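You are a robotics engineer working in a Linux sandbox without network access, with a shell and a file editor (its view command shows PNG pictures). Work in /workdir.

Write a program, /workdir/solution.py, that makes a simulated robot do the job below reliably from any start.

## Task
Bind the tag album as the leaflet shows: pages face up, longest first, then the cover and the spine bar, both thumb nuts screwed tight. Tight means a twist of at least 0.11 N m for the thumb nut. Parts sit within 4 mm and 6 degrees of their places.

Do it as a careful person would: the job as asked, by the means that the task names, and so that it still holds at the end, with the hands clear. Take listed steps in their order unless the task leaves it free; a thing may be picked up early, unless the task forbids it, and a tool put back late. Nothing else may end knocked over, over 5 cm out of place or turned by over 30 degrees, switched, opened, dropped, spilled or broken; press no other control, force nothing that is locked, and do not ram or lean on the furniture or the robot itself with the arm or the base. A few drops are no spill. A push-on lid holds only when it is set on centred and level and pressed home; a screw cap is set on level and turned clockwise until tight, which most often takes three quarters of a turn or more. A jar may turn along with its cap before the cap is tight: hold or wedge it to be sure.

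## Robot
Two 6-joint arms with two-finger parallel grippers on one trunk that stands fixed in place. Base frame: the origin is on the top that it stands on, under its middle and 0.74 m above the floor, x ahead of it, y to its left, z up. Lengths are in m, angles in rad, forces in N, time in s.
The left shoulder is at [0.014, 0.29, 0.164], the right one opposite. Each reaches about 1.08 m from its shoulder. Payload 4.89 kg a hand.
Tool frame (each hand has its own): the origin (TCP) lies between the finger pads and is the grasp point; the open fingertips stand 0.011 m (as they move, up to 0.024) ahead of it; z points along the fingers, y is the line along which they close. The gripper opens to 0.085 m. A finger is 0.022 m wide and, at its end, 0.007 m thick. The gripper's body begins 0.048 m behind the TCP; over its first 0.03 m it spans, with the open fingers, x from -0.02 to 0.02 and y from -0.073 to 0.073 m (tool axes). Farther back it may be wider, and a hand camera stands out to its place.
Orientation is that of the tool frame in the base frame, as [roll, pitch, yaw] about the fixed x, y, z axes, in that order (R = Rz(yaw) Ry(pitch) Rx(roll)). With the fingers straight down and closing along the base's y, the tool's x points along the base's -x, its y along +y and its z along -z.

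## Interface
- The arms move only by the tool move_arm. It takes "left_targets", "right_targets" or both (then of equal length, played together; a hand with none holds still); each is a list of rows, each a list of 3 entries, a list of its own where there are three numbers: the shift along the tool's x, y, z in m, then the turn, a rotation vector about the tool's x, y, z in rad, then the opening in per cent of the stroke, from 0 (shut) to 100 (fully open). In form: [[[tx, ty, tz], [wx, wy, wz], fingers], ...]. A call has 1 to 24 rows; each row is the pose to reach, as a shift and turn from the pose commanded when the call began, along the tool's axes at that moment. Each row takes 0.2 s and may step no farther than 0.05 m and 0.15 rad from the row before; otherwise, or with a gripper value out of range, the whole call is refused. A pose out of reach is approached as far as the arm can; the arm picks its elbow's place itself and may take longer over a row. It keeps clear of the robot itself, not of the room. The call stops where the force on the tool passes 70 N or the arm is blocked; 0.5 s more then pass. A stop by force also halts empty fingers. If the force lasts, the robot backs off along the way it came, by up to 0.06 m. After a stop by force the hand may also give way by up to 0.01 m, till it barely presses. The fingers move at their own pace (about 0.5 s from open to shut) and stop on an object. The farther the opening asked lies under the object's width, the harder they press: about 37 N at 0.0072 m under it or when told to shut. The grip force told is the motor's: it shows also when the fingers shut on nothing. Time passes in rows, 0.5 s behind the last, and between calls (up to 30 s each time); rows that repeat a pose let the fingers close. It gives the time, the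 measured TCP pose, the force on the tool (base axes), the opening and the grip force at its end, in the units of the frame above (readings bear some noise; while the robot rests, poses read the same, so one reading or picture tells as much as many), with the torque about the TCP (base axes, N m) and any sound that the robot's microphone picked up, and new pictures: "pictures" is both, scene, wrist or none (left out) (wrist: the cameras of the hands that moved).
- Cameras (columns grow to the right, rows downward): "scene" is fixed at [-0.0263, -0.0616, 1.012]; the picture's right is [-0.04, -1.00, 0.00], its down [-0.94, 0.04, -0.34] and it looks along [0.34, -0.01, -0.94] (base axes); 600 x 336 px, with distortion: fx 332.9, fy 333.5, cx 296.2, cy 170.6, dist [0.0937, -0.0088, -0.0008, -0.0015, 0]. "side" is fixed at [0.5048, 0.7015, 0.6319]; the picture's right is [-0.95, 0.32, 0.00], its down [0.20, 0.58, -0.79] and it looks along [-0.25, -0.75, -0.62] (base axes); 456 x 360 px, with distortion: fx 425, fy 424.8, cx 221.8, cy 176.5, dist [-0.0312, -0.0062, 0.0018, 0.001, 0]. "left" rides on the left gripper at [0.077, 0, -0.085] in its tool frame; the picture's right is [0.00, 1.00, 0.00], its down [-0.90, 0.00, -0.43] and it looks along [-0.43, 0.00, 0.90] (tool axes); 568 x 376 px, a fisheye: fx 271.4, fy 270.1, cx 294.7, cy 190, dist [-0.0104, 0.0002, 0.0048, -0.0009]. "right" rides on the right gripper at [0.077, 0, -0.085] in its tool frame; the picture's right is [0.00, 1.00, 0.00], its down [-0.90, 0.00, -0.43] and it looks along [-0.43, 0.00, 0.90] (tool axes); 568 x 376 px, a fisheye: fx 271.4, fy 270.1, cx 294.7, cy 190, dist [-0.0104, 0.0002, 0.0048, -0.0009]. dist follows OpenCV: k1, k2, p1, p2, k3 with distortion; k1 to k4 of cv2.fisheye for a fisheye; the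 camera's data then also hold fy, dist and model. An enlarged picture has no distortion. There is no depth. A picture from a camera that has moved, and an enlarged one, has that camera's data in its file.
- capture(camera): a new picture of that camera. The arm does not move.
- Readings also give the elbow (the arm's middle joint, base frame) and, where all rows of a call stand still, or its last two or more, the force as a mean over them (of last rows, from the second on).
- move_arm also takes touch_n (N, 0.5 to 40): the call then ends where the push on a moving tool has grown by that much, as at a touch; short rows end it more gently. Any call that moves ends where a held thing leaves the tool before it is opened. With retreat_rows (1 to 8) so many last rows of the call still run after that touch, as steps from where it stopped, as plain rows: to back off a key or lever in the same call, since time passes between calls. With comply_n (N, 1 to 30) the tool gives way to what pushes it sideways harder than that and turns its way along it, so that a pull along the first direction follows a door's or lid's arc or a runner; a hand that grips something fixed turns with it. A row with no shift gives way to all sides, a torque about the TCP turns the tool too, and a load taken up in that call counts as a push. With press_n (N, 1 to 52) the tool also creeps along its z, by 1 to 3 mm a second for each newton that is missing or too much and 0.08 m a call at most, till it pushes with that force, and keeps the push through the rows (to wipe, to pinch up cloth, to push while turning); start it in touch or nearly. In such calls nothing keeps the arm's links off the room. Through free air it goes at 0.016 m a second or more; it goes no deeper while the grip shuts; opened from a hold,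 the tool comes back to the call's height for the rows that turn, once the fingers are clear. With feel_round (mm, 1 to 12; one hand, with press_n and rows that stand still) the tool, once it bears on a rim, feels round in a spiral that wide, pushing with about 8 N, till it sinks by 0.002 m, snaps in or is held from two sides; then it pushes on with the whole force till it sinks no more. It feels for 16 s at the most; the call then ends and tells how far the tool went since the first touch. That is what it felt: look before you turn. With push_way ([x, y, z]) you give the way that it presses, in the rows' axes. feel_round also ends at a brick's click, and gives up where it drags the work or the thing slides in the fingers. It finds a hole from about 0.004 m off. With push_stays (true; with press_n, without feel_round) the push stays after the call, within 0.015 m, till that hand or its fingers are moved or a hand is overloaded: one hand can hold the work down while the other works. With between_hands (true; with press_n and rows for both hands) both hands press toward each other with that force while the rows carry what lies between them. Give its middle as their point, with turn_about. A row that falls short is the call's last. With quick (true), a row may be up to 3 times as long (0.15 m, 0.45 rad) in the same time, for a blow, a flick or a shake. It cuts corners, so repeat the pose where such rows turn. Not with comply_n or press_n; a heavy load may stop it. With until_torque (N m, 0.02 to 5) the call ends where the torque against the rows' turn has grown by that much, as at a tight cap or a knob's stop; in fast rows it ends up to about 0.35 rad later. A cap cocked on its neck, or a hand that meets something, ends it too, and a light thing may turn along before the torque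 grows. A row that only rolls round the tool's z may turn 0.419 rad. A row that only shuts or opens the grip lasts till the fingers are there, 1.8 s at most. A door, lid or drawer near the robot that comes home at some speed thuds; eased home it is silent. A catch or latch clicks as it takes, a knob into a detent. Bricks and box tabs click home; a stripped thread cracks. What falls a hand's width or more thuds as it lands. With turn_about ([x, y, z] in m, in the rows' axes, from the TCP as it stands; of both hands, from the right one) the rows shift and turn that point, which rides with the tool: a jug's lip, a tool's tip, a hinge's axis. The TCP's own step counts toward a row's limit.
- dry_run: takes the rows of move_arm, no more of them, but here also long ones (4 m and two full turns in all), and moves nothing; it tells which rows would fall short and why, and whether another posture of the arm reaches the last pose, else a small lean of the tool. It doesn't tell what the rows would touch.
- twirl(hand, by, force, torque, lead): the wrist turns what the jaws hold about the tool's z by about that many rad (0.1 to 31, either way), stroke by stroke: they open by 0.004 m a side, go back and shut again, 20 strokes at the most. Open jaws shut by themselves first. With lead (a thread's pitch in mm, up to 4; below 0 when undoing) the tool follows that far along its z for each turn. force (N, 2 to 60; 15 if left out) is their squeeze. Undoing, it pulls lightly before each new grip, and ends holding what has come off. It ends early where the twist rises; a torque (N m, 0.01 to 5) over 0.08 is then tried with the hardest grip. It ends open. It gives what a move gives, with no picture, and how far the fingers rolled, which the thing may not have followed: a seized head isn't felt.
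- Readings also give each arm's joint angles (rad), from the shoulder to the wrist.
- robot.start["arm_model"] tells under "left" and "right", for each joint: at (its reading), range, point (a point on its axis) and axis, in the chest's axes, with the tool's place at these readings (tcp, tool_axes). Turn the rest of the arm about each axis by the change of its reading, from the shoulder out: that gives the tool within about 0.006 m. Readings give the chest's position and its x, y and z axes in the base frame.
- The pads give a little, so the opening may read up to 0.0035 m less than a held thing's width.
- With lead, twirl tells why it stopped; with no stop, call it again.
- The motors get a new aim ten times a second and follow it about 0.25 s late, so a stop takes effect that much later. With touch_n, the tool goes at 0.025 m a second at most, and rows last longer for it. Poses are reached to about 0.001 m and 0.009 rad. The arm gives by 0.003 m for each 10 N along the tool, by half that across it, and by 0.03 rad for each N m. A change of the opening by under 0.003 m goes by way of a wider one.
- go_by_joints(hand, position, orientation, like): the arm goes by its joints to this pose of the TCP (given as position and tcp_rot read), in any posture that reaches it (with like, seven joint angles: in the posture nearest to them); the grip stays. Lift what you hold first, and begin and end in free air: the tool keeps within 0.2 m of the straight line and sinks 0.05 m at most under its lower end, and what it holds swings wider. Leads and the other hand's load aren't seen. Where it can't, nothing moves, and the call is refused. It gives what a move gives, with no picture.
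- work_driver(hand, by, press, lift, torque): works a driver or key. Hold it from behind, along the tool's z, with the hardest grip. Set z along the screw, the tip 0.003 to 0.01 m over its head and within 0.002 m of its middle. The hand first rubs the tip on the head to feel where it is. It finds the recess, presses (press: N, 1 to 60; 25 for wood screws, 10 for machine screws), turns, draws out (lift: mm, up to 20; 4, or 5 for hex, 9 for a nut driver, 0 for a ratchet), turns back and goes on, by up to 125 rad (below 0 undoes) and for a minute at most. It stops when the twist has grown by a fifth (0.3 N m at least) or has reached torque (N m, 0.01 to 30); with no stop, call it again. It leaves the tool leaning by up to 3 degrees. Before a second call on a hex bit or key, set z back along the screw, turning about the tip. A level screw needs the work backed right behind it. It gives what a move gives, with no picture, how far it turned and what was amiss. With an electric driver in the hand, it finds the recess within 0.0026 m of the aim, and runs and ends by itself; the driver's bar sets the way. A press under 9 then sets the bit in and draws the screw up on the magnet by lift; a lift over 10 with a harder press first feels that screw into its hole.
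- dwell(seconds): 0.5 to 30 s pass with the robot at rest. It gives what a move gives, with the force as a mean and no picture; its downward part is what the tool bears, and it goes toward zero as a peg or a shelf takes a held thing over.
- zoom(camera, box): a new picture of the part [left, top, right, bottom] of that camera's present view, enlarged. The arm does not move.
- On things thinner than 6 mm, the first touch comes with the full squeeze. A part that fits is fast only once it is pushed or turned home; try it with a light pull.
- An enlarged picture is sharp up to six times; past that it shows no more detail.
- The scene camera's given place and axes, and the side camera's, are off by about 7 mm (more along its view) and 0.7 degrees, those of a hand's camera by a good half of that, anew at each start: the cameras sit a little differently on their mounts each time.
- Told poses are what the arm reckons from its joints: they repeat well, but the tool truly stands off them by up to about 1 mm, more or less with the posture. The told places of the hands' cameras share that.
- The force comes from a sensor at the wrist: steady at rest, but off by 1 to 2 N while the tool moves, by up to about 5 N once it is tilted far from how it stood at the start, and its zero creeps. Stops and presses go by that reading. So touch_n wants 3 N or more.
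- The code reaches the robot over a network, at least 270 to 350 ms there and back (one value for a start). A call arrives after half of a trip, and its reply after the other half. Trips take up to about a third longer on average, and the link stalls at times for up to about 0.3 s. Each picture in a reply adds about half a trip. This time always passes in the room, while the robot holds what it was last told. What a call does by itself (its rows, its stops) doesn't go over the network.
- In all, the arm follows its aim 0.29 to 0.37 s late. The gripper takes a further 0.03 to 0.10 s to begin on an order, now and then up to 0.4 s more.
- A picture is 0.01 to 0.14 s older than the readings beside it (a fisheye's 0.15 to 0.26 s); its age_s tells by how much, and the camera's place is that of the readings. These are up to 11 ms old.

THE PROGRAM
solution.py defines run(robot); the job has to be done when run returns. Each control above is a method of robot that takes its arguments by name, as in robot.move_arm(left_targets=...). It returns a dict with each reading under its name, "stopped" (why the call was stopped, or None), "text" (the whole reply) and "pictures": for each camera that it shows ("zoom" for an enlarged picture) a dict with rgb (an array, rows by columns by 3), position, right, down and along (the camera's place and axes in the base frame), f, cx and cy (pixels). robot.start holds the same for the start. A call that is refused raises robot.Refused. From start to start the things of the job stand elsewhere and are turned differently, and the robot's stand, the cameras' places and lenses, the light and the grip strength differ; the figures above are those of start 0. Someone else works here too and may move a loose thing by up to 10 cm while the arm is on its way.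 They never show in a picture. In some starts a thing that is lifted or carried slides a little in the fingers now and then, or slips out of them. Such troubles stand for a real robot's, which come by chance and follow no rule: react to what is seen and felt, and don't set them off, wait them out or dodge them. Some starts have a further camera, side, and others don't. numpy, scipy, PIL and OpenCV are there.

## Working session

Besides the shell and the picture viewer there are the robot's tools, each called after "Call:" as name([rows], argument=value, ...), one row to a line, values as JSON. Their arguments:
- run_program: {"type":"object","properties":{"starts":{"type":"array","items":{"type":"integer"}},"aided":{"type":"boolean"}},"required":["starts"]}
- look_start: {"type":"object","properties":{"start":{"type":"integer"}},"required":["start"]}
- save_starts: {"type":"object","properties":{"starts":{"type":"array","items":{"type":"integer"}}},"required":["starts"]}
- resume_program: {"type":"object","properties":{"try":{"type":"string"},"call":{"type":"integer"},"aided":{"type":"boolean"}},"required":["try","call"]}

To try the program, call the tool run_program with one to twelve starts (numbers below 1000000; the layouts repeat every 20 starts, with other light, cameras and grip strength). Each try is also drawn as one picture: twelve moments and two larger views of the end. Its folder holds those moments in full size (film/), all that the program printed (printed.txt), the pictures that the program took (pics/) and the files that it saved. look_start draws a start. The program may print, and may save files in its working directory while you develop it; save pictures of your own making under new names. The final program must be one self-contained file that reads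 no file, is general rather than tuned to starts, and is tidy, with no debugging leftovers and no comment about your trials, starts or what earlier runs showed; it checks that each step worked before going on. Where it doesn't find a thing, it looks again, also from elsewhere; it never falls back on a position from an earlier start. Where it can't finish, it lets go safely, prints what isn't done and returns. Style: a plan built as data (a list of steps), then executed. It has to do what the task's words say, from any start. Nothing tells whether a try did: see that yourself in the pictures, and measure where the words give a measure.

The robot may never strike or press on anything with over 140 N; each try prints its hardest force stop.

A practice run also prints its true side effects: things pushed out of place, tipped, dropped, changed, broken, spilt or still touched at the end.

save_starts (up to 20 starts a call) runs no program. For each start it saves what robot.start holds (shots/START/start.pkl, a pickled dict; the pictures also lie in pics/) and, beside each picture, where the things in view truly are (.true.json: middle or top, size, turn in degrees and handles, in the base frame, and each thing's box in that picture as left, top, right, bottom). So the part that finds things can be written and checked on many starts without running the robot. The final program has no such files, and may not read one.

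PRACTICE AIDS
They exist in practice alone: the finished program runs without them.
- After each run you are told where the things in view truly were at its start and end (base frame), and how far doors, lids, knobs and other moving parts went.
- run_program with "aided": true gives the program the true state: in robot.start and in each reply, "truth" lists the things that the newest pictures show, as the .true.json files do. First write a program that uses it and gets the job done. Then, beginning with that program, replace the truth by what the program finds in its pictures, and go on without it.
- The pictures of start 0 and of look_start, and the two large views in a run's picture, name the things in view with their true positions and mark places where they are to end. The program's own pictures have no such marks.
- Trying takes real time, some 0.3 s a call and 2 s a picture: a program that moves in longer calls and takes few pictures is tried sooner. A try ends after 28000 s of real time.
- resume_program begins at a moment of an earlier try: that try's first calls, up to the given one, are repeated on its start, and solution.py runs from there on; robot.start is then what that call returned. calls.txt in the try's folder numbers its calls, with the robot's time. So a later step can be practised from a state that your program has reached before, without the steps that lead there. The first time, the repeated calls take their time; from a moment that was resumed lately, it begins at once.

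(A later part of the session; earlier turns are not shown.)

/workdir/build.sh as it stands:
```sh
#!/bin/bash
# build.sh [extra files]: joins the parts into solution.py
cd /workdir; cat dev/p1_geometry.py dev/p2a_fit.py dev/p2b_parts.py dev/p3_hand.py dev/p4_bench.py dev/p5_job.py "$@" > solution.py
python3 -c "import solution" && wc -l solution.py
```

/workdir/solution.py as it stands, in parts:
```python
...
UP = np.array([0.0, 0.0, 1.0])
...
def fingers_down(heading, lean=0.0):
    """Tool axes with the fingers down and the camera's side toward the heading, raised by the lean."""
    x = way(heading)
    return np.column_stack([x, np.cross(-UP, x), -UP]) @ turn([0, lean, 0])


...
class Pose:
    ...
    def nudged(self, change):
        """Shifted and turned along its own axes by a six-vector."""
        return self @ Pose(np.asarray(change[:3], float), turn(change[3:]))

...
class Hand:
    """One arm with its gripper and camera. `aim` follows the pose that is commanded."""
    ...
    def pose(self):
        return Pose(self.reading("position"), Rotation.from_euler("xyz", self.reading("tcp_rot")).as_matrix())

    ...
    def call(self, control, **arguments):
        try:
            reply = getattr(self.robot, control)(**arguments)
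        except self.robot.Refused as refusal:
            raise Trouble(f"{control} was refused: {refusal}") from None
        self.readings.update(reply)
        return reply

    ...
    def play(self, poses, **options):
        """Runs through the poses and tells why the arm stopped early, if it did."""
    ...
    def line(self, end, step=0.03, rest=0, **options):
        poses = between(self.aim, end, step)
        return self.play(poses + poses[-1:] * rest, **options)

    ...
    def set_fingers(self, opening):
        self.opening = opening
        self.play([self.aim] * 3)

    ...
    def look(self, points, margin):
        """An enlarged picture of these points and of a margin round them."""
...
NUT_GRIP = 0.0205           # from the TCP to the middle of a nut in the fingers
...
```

```bash
cd /workdir && sed -n 120,400p runs/012_start6/printed.txt | grep -v "twist " | cut -c1-190 | head -90; awk '/spine bar on/{f=1} f' runs/012_start10/printed.txt | cut -c1-190 | head -70; grep -n "trouble" runs/012_start10/printed.txt | cut -c1-200
```

```text
   [445s #293] pic69 nut [343.5 167.4  56.9] hd 89.9 tilt 0.8 sup 0.87 err [-0.5 -1.6 -1.1] true yaw -167.0 tilt 0
   [445s #294] pic70 nut [343.5 167.4  56.9] hd 89.9 tilt 0.9 sup 0.87 err [-0.5 -1.6 -1.1] true yaw -167.0 tilt 0
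   [507s #296] twirl False rolled 15.882 strokes 6 tcp [342.2 168.3  76. ] hd 79.8 tilt 180.0
   [507s #297] pic71 nut [342.2 167.6  54.8] hd 89.9 tilt 0.6 sup 0.86 err [-0.8 -1.4 -1.2] true yaw 8.0 tilt 0
   [579s #299] twirl False rolled 19.024 strokes 7 tcp [343.5 168.5  72.1] hd 79.4 tilt 179.6
   [579s #300] pic72 nut [343.4 167.3  52.3] hd 89.9 tilt 0.8 sup 0.79 err [-0.6 -1.7 -0.7] true yaw 7.0 tilt 0
   [606s #302] twirl True rolled 2.81 strokes 3 tcp [342.6 167.5  72.9] hd 113.7 tilt 179.7
   [606s #303] pic73 nut [343.1 166.1  51.9] hd 89.9 tilt 1.2 sup 0.77 err [ 0.1 -1.9 -1.1] true yaw -177.0 tilt 0
   [693s #354] twirl True rolled 0.017 strokes 2 tcp [343.  166.7  72.3] hd -119.8 tilt 179.6
   [693s #355] pic74 nut [343.3 167.   51.8] hd 89.9 tilt 0.9 sup 0.81 err [-0.7 -1.  -1.2] true yaw 171.0 tilt 0
   [785s #406] twirl True rolled 0.0 strokes 2 tcp [343.1 167.4  71.8] hd -124.9 tilt 179.5
   [785s #407] pic75 nut [343.3 166.9  52.1] hd 89.9 tilt 1.0 sup 0.83 err [-0.7 -1.1 -0.9] true yaw 167.0 tilt 0
   [876s #458] twirl True rolled 0.14 strokes 2 tcp [343.5 167.4  72.8] hd -128.6 tilt 179.8
   [876s #459] pic76 nut [343.4 167.   51.7] hd 89.9 tilt 1.0 sup 0.83 err [-0.6 -1.  -1.3] true yaw 164.0 tilt 0
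   [968s #510] twirl True rolled 0.14 strokes 2 tcp [343.2 167.5  72.6] hd -132.2 tilt 179.8
trouble (screw the first nut tight): the nut does not get tight
   [976s #514] view_album back [325.4 167.6  12.9] hd 89.9 tilt 0.0 sup 0.45
   [976s #515] pic78 nut [343.7 166.6  51.9] hd 89.9 tilt 2.5 sup 0.80 err [-0.3 -1.4 -1.1] true yaw 161.0 tilt 0
   [976s #516] pic79 nut [343.6 166.7  52. ] hd 89.9 tilt 2.4 sup 0.80 err [-0.4 -1.3 -1. ] true yaw 161.0 tilt 0
   [1003s #520] twirl True rolled 0.0 strokes 2 tcp [343.6 166.9  73. ] hd -92.8 tilt 179.6
   [1003s #521] pic80 nut [343.5 167.   51.9] hd 89.9 tilt 0.8 sup 0.85 err [-0.5 -1.  -1.1] true yaw 161.0 tilt 0
   [1096s #572] twirl True rolled 0.279 strokes 2 tcp [343.3 167.4  72.3] hd -134.8 tilt 179.8
   [1096s #573] pic81 nut [343.5 166.7  51.8] hd 89.9 tilt 1.0 sup 0.80 err [-0.5 -1.3 -1.2] true yaw 157.0 tilt 0
   [1188s #624] twirl True rolled 0.157 strokes 2 tcp [342.8 167.   72.1] hd -139.2 tilt 179.6
   [1188s #625] pic82 nut [343.4 166.6  52. ] hd 89.9 tilt 1.0 sup 0.82 err [-0.6 -1.4 -1. ] true yaw 154.0 tilt 0
   [1281s #676] twirl True rolled 0.349 strokes 2 tcp [343.3 167.3  73. ] hd -141.5 tilt 179.8
   [1281s #677] pic83 nut [343.7 166.7  52. ] hd 89.9 tilt 1.0 sup 0.82 err [-0.3 -1.3 -1. ] true yaw 151.0 tilt 0
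   [1372s #728] twirl True rolled 0.0 strokes 2 tcp [343.1 166.5  72.6] hd -118.7 tilt 179.7
   [1372s #729] pic84 nut [343.6 166.7  51.8] hd 89.9 tilt 1.0 sup 0.79 err [-0.4 -0.3 -1.2] true yaw 148.0 tilt 0
done: screw the first nut tight
   [1447s #782] view_album back [325.4 166.9  12.9] hd 89.9 tilt 0.0 sup 0.87
   [1447s #783] pic86 nut None sup 0.32 
   [1451s #787] pic88 nut [155.8 167.    5.1] hd 0.0 tilt 0.7 sup 0.84 err [-0.2 -2.  -1.9] true yaw -85.0 tilt 0
   [1455s #791] pic89 nut [155.8 167.5   6.3] hd -0.0 tilt 0.3 sup 0.85 err [-0.2 -1.5 -0.7] true yaw -85.0 tilt 0
   [1464s #795] grip tcp [156.  167.6  27.4] hd 104.7 tilt 179.6 w 0.0178 F 18.7 held [-0.  -0.4 21.1] hd 104.7 tilt 179.7
   [1468s #797] carry tcp [308.  167.1  92.9] hd 90.0 tilt 179.5
   [1468s #798] pic90 nut [308.  167.3  72.3] hd -14.7 tilt 0.9 sup 0.88 err [ 0.  -0.7 -0.7] true yaw -100.0 tilt 0
   [1472s #800] STOP move_arm stopped in row 6 (right hand): the force on the tool changed by as much as was asked; the commanded pose now l [0.307  0.167  0.0777] w 0.0178
   [1474s #801] let_go tcp [307.  167.   77.7] hd 90.0 tilt 179.9 held [ 0.3 -0.1 20.6] hd 104.7 tilt 179.4
   [1474s #802] pic91 nut [306.8 167.2  57.6] hd 89.9 tilt 0.6 sup 0.87 err [-0.2 -0.8 -0.4] true yaw -102.0 tilt 0
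   [1474s #803] pic92 nut [306.8 167.3  57.5] hd 89.9 tilt 0.6 sup 0.87 err [-0.2 -0.7 -0.5] true yaw -102.0 tilt 0
   [1536s #805] twirl False rolled 15.882 strokes 6 tcp [307.6 168.2  74.8] hd 79.5 tilt 179.9
   [1536s #806] pic93 nut [307.5 166.7  54.7] hd 89.9 tilt 0.8 sup 0.85 err [-0.5 -1.3 -0.3] true yaw 66.0 tilt 0
   [1599s #808] twirl False rolled 15.882 strokes 6 tcp [307.7 168.   72.7] hd 80.6 tilt 179.3
   [1599s #809] pic94 nut [307.9 167.   52.8] hd 89.9 tilt 0.9 sup 0.84 err [-0.1 -1.  -0.2] true yaw -122.0 tilt 0
   [1636s #811] twirl True rolled 5.603 strokes 4 tcp [307.8 167.6  72.7] hd 129.2 tilt 179.6
   [1636s #812] pic95 nut [307.7 166.8  52.3] hd 89.9 tilt 1.3 sup 0.84 err [-0.3 -1.2 -0.7] true yaw -120.0 tilt 0
   [1724s #863] twirl True rolled 0.0 strokes 2 tcp [307.4 167.   72.1] hd -116.4 tilt 179.7
   [1724s #864] pic96 nut [308.  167.4  51.9] hd 89.9 tilt 1.0 sup 0.82 err [-0.  -0.6 -1.1] true yaw -131.0 tilt 0
   [1816s #915] twirl True rolled 0.0 strokes 2 tcp [307.5 167.2  71.8] hd -117.3 tilt 179.9
   [1816s #916] pic97 nut [307.9 167.4  51.8] hd 89.9 tilt 0.9 sup 0.82 err [-0.1 -0.6 -1.2] true yaw -133.0 tilt 0
   [1908s #967] twirl True rolled 0.017 strokes 2 tcp [307.5 167.2  72.2] hd -117.4 tilt 179.5
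   [1908s #968] pic98 nut [307.9 167.1  51.6] hd 89.9 tilt 1.0 sup 0.82 err [-0.1 -0.9 -1.4] true yaw -134.0 tilt 0
   [2000s #1019] twirl True rolled 0.017 strokes 2 tcp [307.7 167.3  71.8] hd -118.1 tilt 179.6
trouble (screw the second nut tight): the nut does not get tight
   [2008s #1023] view_album back [325.4 166.9  12.9] hd 89.9 tilt 0.0 sup 0.21
   [2008s #1024] pic100 nut None sup 0.94 
   [2026s #1036] pic106 nut None sup 0.57 
   [2026s #1037] pic107 nut None sup 0.52 
   [2026s #1038] pic108 nut None sup 0.55 
   [2031s #1042] pic110 nut None sup 0.60 
   [2031s #1043] pic111 nut None sup 0.50 
   [2031s #1044] pic112 nut None sup 0.64 
   [2036s #1048] pic114 nut None sup 0.65 
   [2044s #1058] pic118 nut None sup 0.61 
   [2044s #1059] pic119 nut [343.9 166.1  51.1] hd -0.0 tilt 0.3 sup 0.77 err [-0.1 -1.9 -1.9] true yaw 146.0 tilt 0
   [2044s #1060] pic120 nut None sup 0.57 
   [2048s #1064] pic122 nut [343.9 164.6  49.1] hd -2.2 tilt 11.0 sup 0.82 err [-0.1 -3.4 -3.9] true yaw 146.0 tilt 0
   [2048s #1065] pic123 nut [305.5 164.5  47.9] hd -0.6 tilt 12.1 sup 0.71 err [-2.5 -3.5 -5.1] true yaw -135.0 tilt 0
   [2053s #1069] pic125 nut None sup 0.57 
   [2053s #1070] pic126 nut [308.3 164.8  48.9] hd 0.9 tilt 9.9 sup 0.83 err [ 0.3 -3.2 -4.1] true yaw -135.0 tilt 0
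   [2053s #1071] pic127 nut None sup 0.56 
   [2082s #1089] pic136 nut None sup 0.67 
   [2082s #1090] pic137 nut None sup 0.54 
   [2082s #1091] pic138 nut [307.9 163.4  47.7] hd 0.3 tilt 11.2 sup 0.69 err [-0.1 -4.6 -5.3] true yaw -135.0 tilt 0
   [2090s #1098] pic141 nut None sup 0.62 
   [2090s #1099] pic142 nut None sup 0.51 
   [2090s #1100] pic143 nut None sup 0.58 
   [2095s #1104] pic145 nut None sup 0.48 
   [2095s #1105] pic146 nut [343.6 164.3  48.7] hd -0.1 tilt 11.9 sup 0.75 err [-0.4 -3.7 -4.3] true yaw 146.0 tilt 0
   [2095s #1106] pic147 nut None sup 0.50 
   [2100s #1110] pic149 nut None sup 0.63 
   [2103s #1114] pic151 nut None sup 0.56 
   [2103s #1115] pic152 nut [307.5 166.5  51.8] hd -0.2 tilt 0.8 sup 0.71 err [-0.5 -1.5 -1.2] true yaw -135.0 tilt 0
   [2103s #1116] pic153 nut None sup 0.55 
   [2108s #1120] pic155 nut None sup 0.53 
trouble (screw the second nut tight): no loose nut is to be found
   [2112s #1123] view_album back [325.4 166.9  12.9] hd 89.9 tilt 0.0 sup 0.21
   [2112s #1124] pic157 nut None sup 0.94 
   [2130s #1136] pic163 nut None sup 0.61 
done: put the spine bar on
   [328s #208] view_album back [325.2 169.6  13.1] hd 90.3 tilt 0.0 sup 0.75
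   [328s #209] pic51 nut None sup 0.28 
   [344s #221] pic57 nut [444.1 225.2  13.9] hd 0.0 tilt 0.1 sup 0.82 err [ 0.1  0.2 -1.1] true yaw -48.0 tilt 0
   [349s #225] pic58 nut [444.1 225.4  14.2] hd -0.0 tilt 0.3 sup 0.79 err [ 0.1  0.4 -0.8] true yaw -48.0 tilt 0
   [357s #229] grip tcp [444.1 225.5  34.8] hd 105.6 tilt 179.9 w 0.0176 F 24.6 held [-0.1 -0.1 20.6] hd 105.6 tilt 179.6
   [360s #231] STOP move_arm stopped in row 6 (right hand): the held thing left the tool; the commanded pose is now the measured one [0.3426 0.1699 0.0858] w 0.0112
trouble (screw the first nut tight): the part slipped out of the fingers
   [362s #232] let_go tcp [342.8 169.9  85.7] hd 90.6 tilt 179.9 held [-0.1 -0.1 20.6] hd 105.6 tilt 179.6
   [365s #235] view_album back [325.1 169.6  13.1] hd 90.3 tilt 0.0 sup 0.78
   [365s #236] pic60 nut None sup 0.26 
   [371s #243] pic63 nut [182.  174.5   7.8] hd -2.4 tilt 89.4 sup 0.90 err [ 0.   0.5 -1.2] true yaw -95.0 tilt 90
   [371s #246] choose: tried 3 [182.  174.5  28.3] hd 175.2 tilt 180.0
   [378s #249] pic64 nut None sup 0.49 
   [378s #249] pic64 nut None sup 0.52 
   [378s #252] choose: tried 3 [182.  174.5  28.3] hd 175.2 tilt 180.0
   [381s #254] pic65 nut None sup 0.07 
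   [381s #254] pic65 nut None sup 0.50 
   [381s #257] choose: tried 3 [182.  174.5  28.3] hd 175.2 tilt 180.0
   [384s #259] pic66 nut None sup 0.07 
   [384s #259] pic66 nut None sup 0.49 
trouble (screw the first nut tight): the views of the nut do not agree
   [391s #263] view_album back [325.  169.4  13.1] hd 90.4 tilt 0.0 sup 0.77
   [391s #264] pic68 nut None sup 0.27 
   [397s #275] choose: tried 5 [107.3 133.2  95. ] hd 90.4 tilt 180.0
   [401s #278] pic72 nut [108.4 183.7   7.1] hd -87.6 tilt 86.7 sup 0.82 err [ 0.4  0.7 -1.9] true yaw -94.0 tilt 90
   [401s #286] choose: tried 8 None
   [436s #302] calib 6 [-2.8  -0.88  2.57] [-0.28  0.   -0.12] misfit 0.08
trouble (screw the first nut tight): the nut was out of reach
   [443s #305] view_album back [326.4 169.7  13.1] hd 90.0 tilt 0.0 sup 0.75
   [443s #306] pic80 nut None sup 0.27 
   [447s #310] pic82 nut [109.1 183.9   8.3] hd 85.7 tilt 90.1 sup 0.90 err [ 1.1  0.9 -0.7] true yaw -94.0 tilt 90
   [447s #315] choose: tried 5 [116.1 183.4  27.5] hd 175.6 tilt 159.9
   [455s #318] pic83 nut [108.9 183.8   7.8] hd 85.3 tilt 89.8 sup 0.81 err [ 0.9  0.8 -1.2] true yaw -94.0 tilt 90
   [463s #322] grip tcp [115.7 183.7  26.4] hd 175.7 tilt 159.9 w 0.0172 F 25.0 held [-0.  -0.4 19.8] hd 59.6 tilt 70.1
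   [469s #325] carry tcp [255.2 298.3  57.9] hd 90.0 tilt 140.0
   [472s #326] STOP move_arm stopped in row 9 (left hand): the force on the tool changed by as much as was asked; the commanded pose now li [0.2555 0.2977 0.0335] w 0.0172
   [474s #327] let_go tcp [255.4 297.8  33.5] hd 90.0 tilt 140.0 held [-0.  -0.4 19.8] hd 59.6 tilt 70.1
   [479s #333] pic85 nut [255.3 313.7  16.8] hd 0.1 tilt 89.7 sup 0.80 err [ 0.3  0.7 -0.2] true yaw -180.0 tilt 90
   [479s #338] choose: tried 5 [255.3 306.7  36. ] hd 90.1 tilt 159.9
   [485s #341] pic86 nut [255.4 313.8  17. ] hd 0.2 tilt 89.8 sup 0.78 err [ 0.4  0.8 -0. ] true yaw -180.0 tilt 90
   [493s #345] grip tcp [255.1 306.7  36.3] hd 90.3 tilt 160.2 w 0.0172 F 24.6 held [ 0.1  0.3 20.6] hd 90.1 tilt 70.4
   [496s #348] carry tcp [253.9 297.4  58.8] hd 89.8 tilt 139.8
   [499s #349] STOP move_arm stopped in row 9 (left hand): the force on the tool changed by as much as was asked; the commanded pose now li [0.2539 0.2978 0.0346] w 0.0172
   [500s #350] let_go tcp [253.8 297.9  34.6] hd 89.8 tilt 139.8 held [ 0.1  0.3 20.6] hd 90.1 tilt 70.4
   [505s #356] pic88 nut [254.1 314.   16.5] hd -0.0 tilt 89.7 sup 0.81 err [ 0.1  1.  -0.5] true yaw 180.0 tilt 90
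   [505s #361] choose: tried 5 [254.1 307.   35.8] hd 90.0 tilt 159.9
   [511s #364] pic89 nut [254.  314.   16.6] hd -0.1 tilt 89.7 sup 0.81 err [ 0.   1.  -0.4] true yaw 180.0 tilt 90
   [519s #368] grip tcp [254.4 306.6  35.4] hd 89.7 tilt 160.1 w 0.0172 F 24.5 held [ 0.6 -0.4 20.2] hd 89.9 tilt 70.4
   [523s #371] STOP move_arm stopped in row 4 (left hand): the held thing left the tool; the commanded pose is now the measured one [0.2547 0.297  0.0583] w 0.0112
trouble (screw the first nut tight): the part slipped out of the fingers
   [525s #372] let_go tcp [254.7 297.   58.3] hd 90.3 tilt 139.6 held [ 0.6 -0.4 20.2] hd 89.9 tilt 70.4
   [528s #375] view_album back [326.2 169.6  13.1] hd 90.1 tilt 0.0 sup 0.76
   [528s #376] pic91 nut None sup 0.27 
   [532s #380] pic93 nut [254.2 297.   15.3] hd 0.0 tilt 0.5 sup 0.83 err [0.2 0.  0.3] true yaw 153.0 tilt 0
   [532s #401] choose: tried 21 [256.  290.2  36.1] hd 105.1 tilt 159.9
   [544s #404] pic94 nut [254.2 297.4  15.9] hd -0.0 tilt 1.1 sup 0.83 err [0.2 0.4 0.9] true yaw 153.0 tilt 0
   [552s #408] grip tcp [255.5 290.8  37.2] hd 104.9 tilt 159.9 w 0.018 F 24.7 held [-1.   0.4 22.3] hd 104.0 tilt 158.8
   [556s #411] carry tcp [259.2 305.8  59.7] hd 135.0 tilt 158.9
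   [558s #412] STOP move_arm stopped in row 8 (left hand): the force on the tool changed by as much as was asked; the commanded pose now li [0.2591 0.3059 0.0369] w 0.018
   [560s #413] let_go tcp [259.  305.9  36.9] hd 135.0 tilt 158.9 held [-1.   0.4 22.3] hd 104.0 tilt 158.8
   [566s #419] pic96 nut [254.3 310.8  14.9] hd 0.0 tilt 0.4 sup 0.81 err [ 0.3  0.8 -0.1] true yaw -177.0 tilt 0
   [566s #440] choose: tried 21 [257.9 304.7  35.7] hd 120.1 tilt 159.9
   [579s #443] pic97 nut [254.4 310.6  14.7] hd 0.0 tilt 0.5 sup 0.82 err [ 0.4  0.6 -0.3] true yaw -177.0 tilt 0
   [587s #447] grip tcp [257.7 304.7  35.9] hd 120.0 tilt 159.8 w 0.018 F 24.6 held [-0.9  0.2 22.2] hd 118.3 tilt 159.4
   [590s #450] carry tcp [259.4 305.4  59.9] hd 135.1 tilt 159.1
   [593s #451] STOP move_arm stopped in row 9 (left hand): the force on the tool changed by as much as was asked; the commanded pose now li [0.2591 0.3056 0.0355] w 0.018
   [595s #452] let_go tcp [259.1 305.6  35.5] hd 135.2 tilt 159.4 held [-0.9  0.2 22.2] hd 118.3 tilt 159.4
   [600s #458] pic99 nut [254.7 310.4  15. ] hd 0.0 tilt 0.2 sup 0.82 err [ 0.7  0.4 -0. ] true yaw -161.0 tilt 0
   [600s #479] choose: tried 21 [258.2 304.3  35.9] hd 120.1 tilt 159.9
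95:trouble (screw the first nut tight): the part slipped out of the fingers
109:trouble (screw the first nut tight): the views of the nut do not agree
116:trouble (screw the first nut tight): the nut was out of reach
138:trouble (screw the first nut tight): the part slipped out of the fingers
170:trouble (screw the first nut tight): the nut does not stand up
201:trouble (screw the first nut tight): the nut does not stand up
232:trouble (screw the first nut tight): the nut does not stand up
263:trouble (screw the first nut tight): the nut does not stand up
```

```bash
cd /workdir && mkdir -p keep && cp solution.py keep/draft1.py && cat > dev/x_torque.py <<'EOF'


# ======== experiment ========
def run(robot):
    S = dict(robot.start)
    if 'arm_model' not in S:
        robot.start['arm_model'] = {'right': {'point': [[0.014, -0.29, 0]]}}
    h = Hand(robot, 'right', S)
    P = np.array([0.342, 0.168, 0.053])
    def yaw():
        h.look([P], 0.01)
        t = min([t for t in S['truth'] if t['name'] == 'thumb nut'], key=lambda t: np.linalg.norm(np.array(t['centre']) - P))
        return t['yaw'], t['centre']
    def tz(n=3): return [h.call('dwell', seconds=0.5)['right_torque'][2] for _ in range(n)]
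    print('start', yaw(), h.pose.p, h.pose.heading)
    def stroke(thr, step, n=24, hd=2.0, dz=0.0):
        h.set_fingers(0.028)
        g = Pose(P + (NUT_GRIP + dz) * UP, fingers_down(hd))
        h.line(g, rest=1)
        z = tz(2)
        h.set_fingers(0)
        z1 = tz(2); a0 = h.pose.heading; g = h.aim
        st = h.play([g.nudged([0, 0, 0, 0, 0, step * (k + 1)]) for k in range(n)], until_torque=thr)
        e = S['right_torque'][2]
        print(f'thr {thr} step {step} dz {dz} open {z} shut {z1} -> stop {bool(st)} rolled {np.degrees(a0 - h.pose.heading):.1f} Tz {e} then {tz(3)} F {S["right_gripper_force"]} force {S["right_ft_force"]} w {h.width} yaw {yaw()} t {S["clock"]}', flush=True)
        return st
    for k in range(8):
        if stroke(0.06, 0.04): break
    for thr in (0.06, 0.08, 0.10, 0.12, 0.14, 0.16, 0.18, 0.20, 0.24):
        stroke(thr, 0.02)
    for thr in (0.14, 0.18, 0.22, 0.26):
        stroke(thr, 0.1, n=12)
    for thr in (0.16, 0.20):
        stroke(thr, 0.03, dz=-0.0025)
    h.set_fingers(0.028)
EOF
./build.sh dev/x_torque.py
```

```text
1441 solution.py
```

Call:
resume_program(try="012_start1", call=345, aided=true)

```text
start 1: the program ran to its end; ended at 966 s after 219 calls; force stops 0; side effects: none; picture: runs/013_start1/film.png
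truly, at the start (base frame, m): album page middle [0.255, -0.12, 0.019], turned -90.0 degrees; album page middle [0.355, 0.31, 0.019], turned -90.0 degrees; album page middle [0.455, -0.12, 0.019], turned -90.0 degrees; album page middle [0.255, 0.31, 0.019], turned -90.0 degrees; album page middle [0.355, -0.12, 0.019], turned -90.0 degrees; album page middle [0.455, 0.31, 0.019], turned -90.0 degrees; album cover middle [0.44, 0.095, 0.019], turned -90.0 degrees; spine bar middle [0.245, 0.145, 0.019], turned 0.0 degrees; thumb nut middle [0.134, -0.035, 0.007], turned 129.0 degrees; thumb nut middle [0.161, -0.108, 0.007], turned -83.0 degrees; tag album leaflet middle [0.62, 0.095, 0.133], turned -90.0 degrees; green paper pad middle [0.635, -0.25, 0.008], turned -90.0 degrees; orange paper pad middle [0.635, -0.42, 0.013], turned -89.0 degrees; white paper pad middle [0.635, 0.44, 0.015], turned -91.0 degrees; tag album board middle [0.355, 0.095, 0.009], turned -90.0 degrees; album back middle [0.325, 0.095, 0.031], turned -90.0 degrees
truly, at the end (base frame, m): album page middle [0.325, 0.1, 0.016], turned -90.0 degrees; album page middle [0.325, 0.105, 0.02], turned -91.0 degrees; album page middle [0.325, 0.109, 0.024], turned -90.0 degrees; album page middle [0.324, 0.115, 0.028], turned -90.0 degrees; album page middle [0.324, 0.12, 0.032], turned -90.0 degrees; album page middle [0.325, 0.125, 0.036], turned -90.0 degrees; album cover middle [0.325, 0.13, 0.04], turned -90.0 degrees; spine bar middle [0.325, 0.168, 0.044], turned -90.0 degrees; thumb nut middle [0.343, 0.167, 0.053], turned 49.0 degrees; thumb nut middle [0.161, -0.108, 0.007], turned -83.0 degrees; album back middle [0.325, 0.094, 0.031], turned -90.0 degrees; tag album board middle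 [0.355, 0.095, 0.009], turned -90.0 degrees; tag album leaflet middle [0.62, 0.095, 0.133], turned -90.0 degrees; white paper pad middle [0.635, 0.44, 0.015], turned -91.0 degrees
 26.1 force [0.0, -0.3, 0.2] w 0.0176 yaw (83.0, [0.342, 0.168, 0.053]) t 723.1
thr 0.12 step 0.02 dz 0.0 open [0.03, 0.04] shut [0.02, 0.03] -> stop True rolled 18.2 Tz -0.03 then [0.01, 0.02, 0.02] F 25.8 force [-0.5, -0.4, -0.3] w 0.0176 yaw (74.0, [0.343, 0.168, 0.053]) t 743.5
thr 0.14 step 0.02 dz 0.0 open [0.05, 0.05] shut [0.04, 0.04] -> stop False rolled 27.4 Tz 0.14 then [0.07, 0.07, 0.07] F 26.0 force [0.0, 0.0, -0.4] w 0.0176 yaw (66.0, [0.343, 0.167, 0.053]) t 765.4
thr 0.16 step 0.02 dz 0.0 open [0.04, 0.05] shut [0.04, 0.04] -> stop False rolled 27.0 Tz 0.09 then [0.07, 0.06, 0.04] F 25.4 force [-0.2, -0.3, 0.2] w 0.0176 yaw (63.0, [0.343, 0.167, 0.053]) t 788.3
thr 0.18 step 0.02 dz 0.0 open [0.02, 0.02] shut [0.03, 0.04] -> stop False rolled 27.0 Tz 0.11 then [0.08, 0.07, 0.06] F 26.0 force [-0.3, -0.4, -0.1] w 0.018 yaw (60.0, [0.342, 0.167, 0.053]) t 811.5
thr 0.2 step 0.02 dz 0.0 open [0.02, 0.03] shut [0.04, 0.03] -> stop False rolled 27.3 Tz 0.11 then [0.09, 0.07, 0.06] F 25.9 force [0.1, -0.2, 0.0] w 0.018 yaw (58.0, [0.343, 0.167, 0.053]) t 834.4
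thr 0.24 step 0.02 dz 0.0 open [0.04, 0.04] shut [0.03, 0.03] -> stop False rolled 27.3 Tz 0.14 then [0.1, 0.09, 0.08] F 26.1 force [-0.1, -0.3, 0.3] w 0.018 yaw (56.0, [0.343, 0.167, 0.053]) t 856.7
thr 0.14 step 0.1 dz 0.0 open [0.02, 0.02] shut [0.04, 0.04] -> stop True rolled 1.3 Tz -0.05 then [0.03, 0.03, 0.05] F 26.6 force [-0.5, -0.6, -0.5] w 0.0176 yaw (56.0, [0.343, 0.168, 0.053]) t 873.3
thr 0.18 step 0.1 dz 0.0 open [0.04, 0.04] shut [0.04, 0.05] -> stop True rolled 3.8 Tz -0.07 then [0.01, 0.02, 0.01] F 25.9 force [-0.5, -0.3, 0.2] w 0.0176 yaw (56.0, [0.343, 0.168, 0.053]) t 889.5
thr 0.22 step 0.1 dz 0.0 open [0.02, 0.03] shut [0.03, 0.03] -> stop True rolled 42.4 Tz -0.11 then [-0.01, 0.01, 0.01] F 25.6 force [-0.4, -0.2, -0.4] w 0.0176 yaw (52.0, [0.343, 0.168, 0.053]) t 907.3
thr 0.26 step 0.1 dz 0.0 open [0.03, 0.03] shut [0.04, 0.05] -> stop False rolled 57.5 Tz 0.19 then [0.12, 0.1, 0.08] F 25.9 force [0.0, 2.3, -0.6] w 0.0176 yaw (49.0, [0.343, 0.167, 0.053]) t 927.4
thr 0.16 step 0.03 dz -0.0025 open [0.05, 0.05] shut [0.03, 0.02] -> stop True rolled 8.3 Tz -0.04 then [0.01, 0.01, 0.02] F 25.7 force [-0.1, -0.3, -0.3] w 0.0176 yaw (49.0, [0.343, 0.168, 0.053]) t 947.4
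thr 0.2 step 0.03 dz -0.0025 open [0.04, 0.04] shut [0.05, 0.05] -> stop True rolled 0.9 Tz -0.03 then [0.02, 0.04, 0.04] F 25.2 force [-0.3, -0.2, 0.0] w 0.0176 yaw (49.0, [0.343, 0.167, 0.053]) t 963.5
```

```bash
cd /workdir; cat runs/013_start1/printed.txt
```

```text
start (-129.0, [0.343, 0.167, 0.053]) [0.3428 0.1679 0.0748] 1.3839999999999997
thr 0.06 step 0.04 dz 0.0 open [0.04, 0.03] shut [0.04, 0.04] -> stop False rolled 54.8 Tz 0.06 then [0.04, 0.04, 0.05] F 25.5 force [0.5, -0.5, 0.0] w 0.0176 yaw (176.0, [0.342, 0.168, 0.053]) t 624.0
thr 0.06 step 0.04 dz 0.0 open [0.04, 0.03] shut [0.03, 0.02] -> stop False rolled 54.7 Tz 0.06 then [0.03, 0.03, 0.03] F 25.6 force [0.3, -0.3, -0.1] w 0.0176 yaw (122.0, [0.342, 0.168, 0.053]) t 650.1
thr 0.06 step 0.04 dz 0.0 open [0.04, 0.04] shut [0.04, 0.03] -> stop True rolled 27.5 Tz -0.02 then [0.01, 0.02, 0.01] F 25.6 force [0.3, 0.6, -0.5] w 0.0176 yaw (94.0, [0.342, 0.168, 0.053]) t 671.2
thr 0.06 step 0.02 dz 0.0 open [0.05, 0.05] shut [0.05, 0.06] -> stop True rolled 7.6 Tz -0.02 then [0.02, 0.02, 0.02] F 26.1 force [0.0, -0.2, 0.1] w 0.0176 yaw (87.0, [0.342, 0.168, 0.053]) t 690.2
thr 0.08 step 0.02 dz 0.0 open [0.03, 0.04] shut [0.03, 0.04] -> stop True rolled 1.2 Tz -0.03 then [0.02, 0.03, 0.02] F 25.8 force [-0.2, -0.4, -0.4] w 0.018 yaw (86.0, [0.342, 0.168, 0.053]) t 706.4
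thr 0.1 step 0.02 dz 0.0 open [0.05, 0.05] shut [0.04, 0.03] -> stop True rolled 3.2 Tz 0.03 then [0.03, 0.04, 0.04] F 26.1 force [0.0, -0.3, 0.2] w 0.0176 yaw (83.0, [0.342, 0.168, 0.053]) t 723.1
thr 0.12 step 0.02 dz 0.0 open [0.03, 0.04] shut [0.02, 0.03] -> stop True rolled 18.2 Tz -0.03 then [0.01, 0.02, 0.02] F 25.8 force [-0.5, -0.4, -0.3] w 0.0176 yaw (74.0, [0.343, 0.168, 0.053]) t 743.5
thr 0.14 step 0.02 dz 0.0 open [0.05, 0.05] shut [0.04, 0.04] -> stop False rolled 27.4 Tz 0.14 then [0.07, 0.07, 0.07] F 26.0 force [0.0, 0.0, -0.4] w 0.0176 yaw (66.0, [0.343, 0.167, 0.053]) t 765.4
thr 0.16 step 0.02 dz 0.0 open [0.04, 0.05] shut [0.04, 0.04] -> stop False rolled 27.0 Tz 0.09 then [0.07, 0.06, 0.04] F 25.4 force [-0.2, -0.3, 0.2] w 0.0176 yaw (63.0, [0.343, 0.167, 0.053]) t 788.3
thr 0.18 step 0.02 dz 0.0 open [0.02, 0.02] shut [0.03, 0.04] -> stop False rolled 27.0 Tz 0.11 then [0.08, 0.07, 0.06] F 26.0 force [-0.3, -0.4, -0.1] w 0.018 yaw (60.0, [0.342, 0.167, 0.053]) t 811.5
thr 0.2 step 0.02 dz 0.0 open [0.02, 0.03] shut [0.04, 0.03] -> stop False rolled 27.3 Tz 0.11 then [0.09, 0.07, 0.06] F 25.9 force [0.1, -0.2, 0.0] w 0.018 yaw (58.0, [0.343, 0.167, 0.053]) t 834.4
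thr 0.24 step 0.02 dz 0.0 open [0.04, 0.04] shut [0.03, 0.03] -> stop False rolled 27.3 Tz 0.14 then [0.1, 0.09, 0.08] F 26.1 force [-0.1, -0.3, 0.3] w 0.018 yaw (56.0, [0.343, 0.167, 0.053]) t 856.7
thr 0.14 step 0.1 dz 0.0 open [0.02, 0.02] shut [0.04, 0.04] -> stop True rolled 1.3 Tz -0.05 then [0.03, 0.03, 0.05] F 26.6 force [-0.5, -0.6, -0.5] w 0.0176 yaw (56.0, [0.343, 0.168, 0.053]) t 873.3
thr 0.18 step 0.1 dz 0.0 open [0.04, 0.04] shut [0.04, 0.05] -> stop True rolled 3.8 Tz -0.07 then [0.01, 0.02, 0.01] F 25.9 force [-0.5, -0.3, 0.2] w 0.0176 yaw (56.0, [0.343, 0.168, 0.053]) t 889.5
thr 0.22 step 0.1 dz 0.0 open [0.02, 0.03] shut [0.03, 0.03] -> stop True rolled 42.4 Tz -0.11 then [-0.01, 0.01, 0.01] F 25.6 force [-0.4, -0.2, -0.4] w 0.0176 yaw (52.0, [0.343, 0.168, 0.053]) t 907.3
thr 0.26 step 0.1 dz 0.0 open [0.03, 0.03] shut [0.04, 0.05] -> stop False rolled 57.5 Tz 0.19 then [0.12, 0.1, 0.08] F 25.9 force [0.0, 2.3, -0.6] w 0.0176 yaw (49.0, [0.343, 0.167, 0.053]) t 927.4
thr 0.16 step 0.03 dz -0.0025 open [0.05, 0.05] shut [0.03, 0.02] -> stop True rolled 8.3 Tz -0.04 then [0.01, 0.01, 0.02] F 25.7 force [-0.1, -0.3, -0.3] w 0.0176 yaw (49.0, [0.343, 0.168, 0.053]) t 947.4
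thr 0.2 step 0.03 dz -0.0025 open [0.04, 0.04] shut [0.05, 0.05] -> stop True rolled 0.9 Tz -0.03 then [0.02, 0.04, 0.04] F 25.2 force [-0.3, -0.2, 0.0] w 0.0176 yaw (49.0, [0.343, 0.167, 0.053]) t 963.5
```

```bash
cd /workdir && cat runs/010_start0/printed.txt | cut -c1-220 | head -40; cat > dev/x_torque.py <<'EOF'


# ======== experiment ========
def run(robot):
    S = dict(robot.start)
    if 'arm_model' not in S:
        robot.start['arm_model'] = {'right': {'point': [[0.014, -0.29, 0]]}}
    h = Hand(robot, 'right', S)
    P = np.array([0.342, 0.168, 0.053])
    def yaw():
        h.look([P], 0.01)
        t = min([t for t in S['truth'] if t['name'] == 'thumb nut'], key=lambda t: np.linalg.norm(np.array(t['centre']) - P))
        return t['yaw']
    def tz(n=3): return [h.call('dwell', seconds=0.5)['right_torque'][2] for _ in range(n)]
    def regrip(hd):
        h.set_fingers(0.028)
        h.line(Pose(P + NUT_GRIP * UP, fingers_down(hd)), rest=1)
        z = tz(2)
        h.set_fingers(0)
        return z
    def roll(step, n):
        g = h.aim; a0 = h.pose.heading
        h.play([g.nudged([0, 0, 0, 0, 0, step * (k + 1)]) for k in range(n)])
        print(f'step {step} x{n} heading {np.degrees(h.pose.heading):.1f} T {S["right_torque"]} force {S["right_ft_force"]} w {h.width} yaw {yaw()} t {S["clock"]}', flush=True)
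    print('zero', regrip(3.0))
    roll(0.14, 13)
    for k in range(22): roll(0.02, 3)
    for step, n in ((0.14, 10), (0.14, 10), (0.4, 4), (0.4, 4), (0.4, 4)):
        print('zero', regrip(1.57))
        roll(step, n)
    h.set_fingers(0.028)
EOF
./build.sh dev/x_torque.py
```

```text
 right t 353.1 p [0.2576, 0.1182, 0.0756] r [-3.129, -0.009, 2.698] F [-0.5, -0.3, -0.2] T [0.05, -0.07, 0.01] w 0.0273 g 0.1 stop 
twirl {'by': 14, 'force': 15, 'torque': 0.15, 'lead': 1.0} right t 409.5 p [0.2575, 0.1193, 0.0733] r [-3.122, -0.011, 1.974] F [-0.6, 0.3, 0.2] T [-0.04, -0.08, 0.0] w 0.0273 g 0.1 stop the twist at the wrist rose to th
      >> ['fingers rolled: 13.282', 'strokes: 6', 'stopped: the twist at the wrist rose to the torque asked for']
{'stopped': 'the twist at the wrist rose to the torque asked for', 'clock': 409.5, 'fingers rolled': 13.282, 'strokes': 6}
{'name': 'thumb nut', 'centre': [0.257, 0.118, 0.053], 'size': [0.018, 0.018, 0.014], 'yaw': 3.0, 'tilt': 0, 'foot_top_z': [0.046, 0.06]}
twirl {'by': 2, 'force': 15, 'torque': 0.15, 'lead': 1.0} right t 421.9 p [0.2573, 0.1194, 0.0733] r [-3.124, -0.011, 1.88] F [-0.8, 0.4, -0.3] T [-0.06, -0.12, 0.0] w 0.0264 g 0.1 stop the twist at the wrist rose to the
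      >> ['fingers rolled: 0.017', 'strokes: 2', 'stopped: the twist at the wrist rose to the torque asked for']
{'stopped': 'the twist at the wrist rose to the torque asked for', 'clock': 421.9, 'fingers rolled': 0.017, 'strokes': 2}
{'name': 'thumb nut', 'centre': [0.257, 0.118, 0.053], 'size': [0.018, 0.018, 0.014], 'yaw': -3.0, 'tilt': 0, 'foot_top_z': [0.046, 0.06]}
grip right t 424.4 p [0.2573, 0.1194, 0.0734] r [-3.122, -0.012, 1.88] F [-0.8, 0.0, 0.4] T [-0.01, -0.07, 0.02] w 0.0177 g 36.4 stop 
turn 0 right t 426.0 p [0.2574, 0.1194, 0.0734] r [-3.124, -0.012, 1.862] F [-0.2, 0.0, 0.0] T [0.01, -0.09, 0.14] w 0.0177 g 36.6 stop 
turn 1 right t 427.5 p [0.2575, 0.1195, 0.0734] r [-3.124, -0.012, 1.841] F [-0.8, 0.2, 0.1] T [0.03, -0.16, 0.1] w 0.0177 g 37.0 stop 
turn 2 right t 429.1 p [0.2575, 0.1196, 0.0734] r [-3.126, -0.012, 1.822] F [-0.7, 0.1, -0.2] T [0.01, -0.12, 0.12] w 0.0177 g 36.4 stop 
turn 3 right t 430.9 p [0.2575, 0.1196, 0.0734] r [-3.126, -0.012, 1.807] F [-0.9, 0.0, 0.0] T [0.02, -0.14, 0.12] w 0.0177 g 36.6 stop 
turn 4 right t 432.4 p [0.2575, 0.1196, 0.0734] r [-3.126, -0.012, 1.782] F [-0.5, -0.1, 0.3] T [0.03, -0.11, 0.12] w 0.0177 g 37.1 stop 
turn 5 right t 434.0 p [0.2576, 0.1197, 0.0734] r [-3.124, -0.007, 1.761] F [-0.4, -0.3, -0.3] T [0.07, -0.1, 0.17] w 0.0177 g 36.2 stop 
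turn 6 right t 435.6 p [0.2576, 0.1197, 0.0733] r [-3.124, -0.007, 1.744] F [-0.8, -0.6, -0.3] T [0.06, -0.14, 0.17] w 0.0177 g 36.4 stop 
turn 7 right t 437.1 p [0.2576, 0.1197, 0.0733] r [-3.124, -0.007, 1.724] F [-0.5, 0.1, -0.1] T [-0.01, -0.12, 0.15] w 0.0177 g 36.8 stop 
{'name': 'thumb nut', 'centre': [0.258, 0.118, 0.053], 'size': [0.018, 0.018, 0.014], 'yaw': -10.0, 'tilt': 0, 'foot_top_z': [0.046, 0.06]}
twirl {'by': 2, 'force': 15, 'torque': 0.3, 'lead': 1.0} right t 476.2 p [0.2584, 0.1201, 0.0716] r [-3.124, -0.005, 1.416] F [-0.5, 0.1, -0.5] T [-0.03, -0.1, 0.01] w 0.0264 g 0.0 stop 
      >> ['fingers rolled: 2.007', 'strokes: 4']
{'stopped': None, 'clock': 476.2, 'fingers rolled': 2.007, 'strokes': 4}
{'name': 'thumb nut', 'centre': [0.258, 0.118, 0.053], 'size': [0.018, 0.018, 0.014], 'yaw': -27.0, 'tilt': 0, 'foot_top_z': [0.046, 0.06]}
twirl {'by': 2, 'force': 40, 'torque': 0.6, 'lead': 1.0} right t 499.9 p [0.2572, 0.1195, 0.071] r [-3.126, -0.007, 1.529] F [-0.5, -0.2, -0.4] T [0.04, -0.08, 0.01] w 0.0264 g 0.1 stop 
      >> ['fingers rolled: 2.007', 'strokes: 2']
{'stopped': None, 'clock': 499.9, 'fingers rolled': 2.007, 'strokes': 2}
{'name': 'thumb nut', 'centre': [0.258, 0.119, 0.053], 'size': [0.018, 0.018, 0.014], 'yaw': -28.0, 'tilt': 0, 'foot_top_z': [0.046, 0.06]}
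1437 solution.py
```

Call:
resume_program(try="012_start1", call=345, aided=true)

```text
start 1: the program ran to its end; ended at 721 s after 88 calls; force stops 0; side effects: none; picture: runs/014_start1/film.png
truly, at the start (base frame, m): album page middle [0.255, -0.12, 0.019], turned -90.0 degrees; album page middle [0.355, 0.31, 0.019], turned -90.0 degrees; album page middle [0.455, -0.12, 0.019], turned -90.0 degrees; album page middle [0.255, 0.31, 0.019], turned -90.0 degrees; album page middle [0.355, -0.12, 0.019], turned -90.0 degrees; album page middle [0.455, 0.31, 0.019], turned -90.0 degrees; album cover middle [0.44, 0.095, 0.019], turned -90.0 degrees; spine bar middle [0.245, 0.145, 0.019], turned 0.0 degrees; thumb nut middle [0.134, -0.035, 0.007], turned 129.0 degrees; thumb nut middle [0.161, -0.108, 0.007], turned -83.0 degrees; tag album leaflet middle [0.62, 0.095, 0.133], turned -90.0 degrees; green paper pad middle [0.635, -0.25, 0.008], turned -90.0 degrees; orange paper pad middle [0.635, -0.42, 0.013], turned -89.0 degrees; white paper pad middle [0.635, 0.44, 0.015], turned -91.0 degrees; tag album board middle [0.355, 0.095, 0.009], turned -90.0 degrees; album back middle [0.325, 0.095, 0.031], turned -90.0 degrees
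truly, at the end (base frame, m): album page middle [0.343, 0.066, 0.016], turned -91.0 degrees; album page middle [0.343, 0.071, 0.02], turned -91.0 degrees; album page middle [0.343, 0.075, 0.024], turned -90.0 degrees; album page middle [0.344, 0.081, 0.028], turned -89.0 degrees; album page middle [0.343, 0.086, 0.032], turned -89.0 degrees; album page middle [0.344, 0.091, 0.036], turned -89.0 degrees; album cover middle [0.344, 0.096, 0.04], turned -89.0 degrees; spine bar middle [0.343, 0.134, 0.044], turned -90.0 degrees; thumb nut middle [0.361, 0.134, 0.053], turned -101.0 degrees; thumb nut middle [0.161, -0.108, 0.007], turned -83.0 degrees; album back middle [0.343, 0.061, 0.031], turned -90.0 degrees; tag album board middle [0.372, 0.061, 0.009], turned -90.0 degrees; tag album leaflet middle [0.629, 0.093, 0.133], turned -90.0 degrees; white paper pad middle [0.635, 0.44, 0.015], turned -91.0 degrees
ding 57.3 T [0.2, -0.1, 0.06] force [0.9, 2.7, 1.2] w 0.018 yaw 117.0 t 621.8
step 0.02 x3 heading 56.5 T [0.11, -0.11, 0.01] force [-1.0, 4.8, 0.7] w 0.018 yaw 117.0 t 623.9
step 0.02 x3 heading 56.1 T [0.2, 0.01, 0.04] force [-3.1, 8.9, 1.4] w 0.018 yaw 117.0 t 625.9
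step 0.02 x3 heading 55.8 T [0.22, 0.05, -0.01] force [-4.3, 11.5, 2.1] w 0.0176 yaw 118.0 t 627.9
step 0.02 x3 heading 55.6 T [0.25, 0.14, 0.0] force [-5.3, 12.3, 3.4] w 0.0176 yaw 121.0 t 630.0
step 0.02 x3 heading 55.2 T [0.26, 0.2, 0.0] force [-6.2, 11.2, 2.9] w 0.0176 yaw 122.0 t 632.0
step 0.02 x3 heading 54.9 T [0.28, 0.13, 0.04] force [-5.4, 11.4, 2.6] w 0.0176 yaw 122.0 t 634.0
step 0.02 x3 heading 54.2 T [0.3, 0.19, 0.02] force [-6.0, 10.8, 3.5] w 0.0176 yaw 122.0 t 636.0
step 0.02 x3 heading 53.8 T [0.3, 0.14, 0.04] force [-5.4, 10.8, 2.5] w 0.0176 yaw 122.0 t 638.1
step 0.02 x3 heading 53.5 T [0.25, 0.14, 0.03] force [-5.5, 12.0, 3.2] w 0.0176 yaw 122.0 t 640.1
step 0.02 x3 heading 53.2 T [0.25, 0.2, 0.03] force [-7.1, 11.0, 4.0] w 0.0176 yaw 121.0 t 642.2
step 0.02 x3 heading 53.0 T [0.3, 0.18, 0.03] force [-5.7, 12.0, 3.9] w 0.0176 yaw 121.0 t 644.3
step 0.02 x3 heading 52.2 T [0.3, 0.15, 0.01] force [-5.9, 11.4, 2.6] w 0.0176 yaw 121.0 t 646.3
step 0.02 x3 heading 52.0 T [0.3, 0.18, 0.01] force [-6.3, 12.2, 3.6] w 0.0176 yaw 120.0 t 648.4
step 0.02 x3 heading 51.6 T [0.35, 0.23, 0.02] force [-7.0, 11.9, 4.0] w 0.0176 yaw 120.0 t 650.4
step 0.02 x3 heading 51.3 T [0.34, 0.27, 0.02] force [-7.0, 12.8, 4.1] w 0.018 yaw 119.0 t 652.4
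step 0.02 x3 heading 50.8 T [0.28, 0.24, 0.04] force [-6.9, 12.3, 4.6] w 0.018 yaw 119.0 t 654.4
step 0.02 x3 heading 50.5 T [0.25, 0.26, 0.06] force [-6.9, 13.5, 4.3] w 0.018 yaw 119.0 t 656.5
step 0.02 x3 heading 50.2 T [0.29, 0.32, 0.08] force [-7.1, 13.6, 6.4] w 0.018 yaw 118.0 t 658.6
step 0.02 x3 heading 49.6 T [0.37, 0.32, 0.05] force [-7.0, 12.5, 4.9] w 0.018 yaw 118.0 t 660.7
zero [0.08, 0.08]
step 0.14 x10 heading 56.7 T [0.14, -0.03, 0.05] force [-1.1, 2.9, -0.4] w 0.0 yaw -119.0 t 672.6
zero [-0.08, -0.08]
step 0.14 x10 heading 57.0 T [0.04, -0.04, 0.04] force [-0.2, -0.1, 0.1] w 0.0 yaw -101.0 t 685.4
zero [0.03, 0.03]
step 0.4 x4 heading 56.8 T [0.01, -0.06, 0.04] force [-0.4, -0.1, -0.2] w 0.0 yaw -101.0 t 695.6
zero [0.05, 0.05]
step 0.4 x4 heading 56.7 T [0.01, -0.12, 0.03] force [-0.6, 0.1, -0.2] w 0.0 yaw -101.0 t 707.8
zero [0.03, 0.04]
step 0.4 x4 heading 57.4 T [0.05, -0.01, 0.05] force [0.1, -0.2, -0.4] w 0.0 yaw -101.0 t 718.1
```

```bash
cd /workdir; cat runs/014_start1/printed.txt
```

```text
zero [0.04, 0.04]
step 0.14 x13 heading 67.6 T [0.0, -0.21, 0.07] force [2.8, 2.7, -0.1] w 0.018 yaw 127.0 t 615.2
step 0.02 x3 heading 64.3 T [0.11, -0.19, 0.07] force [2.9, 2.6, 0.1] w 0.018 yaw 124.0 t 617.7
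step 0.02 x3 heading 61.0 T [0.12, -0.12, 0.06] force [1.1, 3.2, -0.1] w 0.018 yaw 121.0 t 619.8
step 0.02 x3 heading 57.3 T [0.2, -0.1, 0.06] force [0.9, 2.7, 1.2] w 0.018 yaw 117.0 t 621.8
step 0.02 x3 heading 56.5 T [0.11, -0.11, 0.01] force [-1.0, 4.8, 0.7] w 0.018 yaw 117.0 t 623.9
step 0.02 x3 heading 56.1 T [0.2, 0.01, 0.04] force [-3.1, 8.9, 1.4] w 0.018 yaw 117.0 t 625.9
step 0.02 x3 heading 55.8 T [0.22, 0.05, -0.01] force [-4.3, 11.5, 2.1] w 0.0176 yaw 118.0 t 627.9
step 0.02 x3 heading 55.6 T [0.25, 0.14, 0.0] force [-5.3, 12.3, 3.4] w 0.0176 yaw 121.0 t 630.0
step 0.02 x3 heading 55.2 T [0.26, 0.2, 0.0] force [-6.2, 11.2, 2.9] w 0.0176 yaw 122.0 t 632.0
step 0.02 x3 heading 54.9 T [0.28, 0.13, 0.04] force [-5.4, 11.4, 2.6] w 0.0176 yaw 122.0 t 634.0
step 0.02 x3 heading 54.2 T [0.3, 0.19, 0.02] force [-6.0, 10.8, 3.5] w 0.0176 yaw 122.0 t 636.0
step 0.02 x3 heading 53.8 T [0.3, 0.14, 0.04] force [-5.4, 10.8, 2.5] w 0.0176 yaw 122.0 t 638.1
step 0.02 x3 heading 53.5 T [0.25, 0.14, 0.03] force [-5.5, 12.0, 3.2] w 0.0176 yaw 122.0 t 640.1
step 0.02 x3 heading 53.2 T [0.25, 0.2, 0.03] force [-7.1, 11.0, 4.0] w 0.0176 yaw 121.0 t 642.2
step 0.02 x3 heading 53.0 T [0.3, 0.18, 0.03] force [-5.7, 12.0, 3.9] w 0.0176 yaw 121.0 t 644.3
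step 0.02 x3 heading 52.2 T [0.3, 0.15, 0.01] force [-5.9, 11.4, 2.6] w 0.0176 yaw 121.0 t 646.3
step 0.02 x3 heading 52.0 T [0.3, 0.18, 0.01] force [-6.3, 12.2, 3.6] w 0.0176 yaw 120.0 t 648.4
step 0.02 x3 heading 51.6 T [0.35, 0.23, 0.02] force [-7.0, 11.9, 4.0] w 0.0176 yaw 120.0 t 650.4
step 0.02 x3 heading 51.3 T [0.34, 0.27, 0.02] force [-7.0, 12.8, 4.1] w 0.018 yaw 119.0 t 652.4
step 0.02 x3 heading 50.8 T [0.28, 0.24, 0.04] force [-6.9, 12.3, 4.6] w 0.018 yaw 119.0 t 654.4
step 0.02 x3 heading 50.5 T [0.25, 0.26, 0.06] force [-6.9, 13.5, 4.3] w 0.018 yaw 119.0 t 656.5
step 0.02 x3 heading 50.2 T [0.29, 0.32, 0.08] force [-7.1, 13.6, 6.4] w 0.018 yaw 118.0 t 658.6
step 0.02 x3 heading 49.6 T [0.37, 0.32, 0.05] force [-7.0, 12.5, 4.9] w 0.018 yaw 118.0 t 660.7
zero [0.08, 0.08]
step 0.14 x10 heading 56.7 T [0.14, -0.03, 0.05] force [-1.1, 2.9, -0.4] w 0.0 yaw -119.0 t 672.6
zero [-0.08, -0.08]
step 0.14 x10 heading 57.0 T [0.04, -0.04, 0.04] force [-0.2, -0.1, 0.1] w 0.0 yaw -101.0 t 685.4
zero [0.03, 0.03]
step 0.4 x4 heading 56.8 T [0.01, -0.06, 0.04] force [-0.4, -0.1, -0.2] w 0.0 yaw -101.0 t 695.6
zero [0.05, 0.05]
step 0.4 x4 heading 56.7 T [0.01, -0.12, 0.03] force [-0.6, 0.1, -0.2] w 0.0 yaw -101.0 t 707.8
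zero [0.03, 0.04]
step 0.4 x4 heading 57.4 T [0.05, -0.01, 0.05] force [0.1, -0.2, -0.4] w 0.0 yaw -101.0 t 718.1
```

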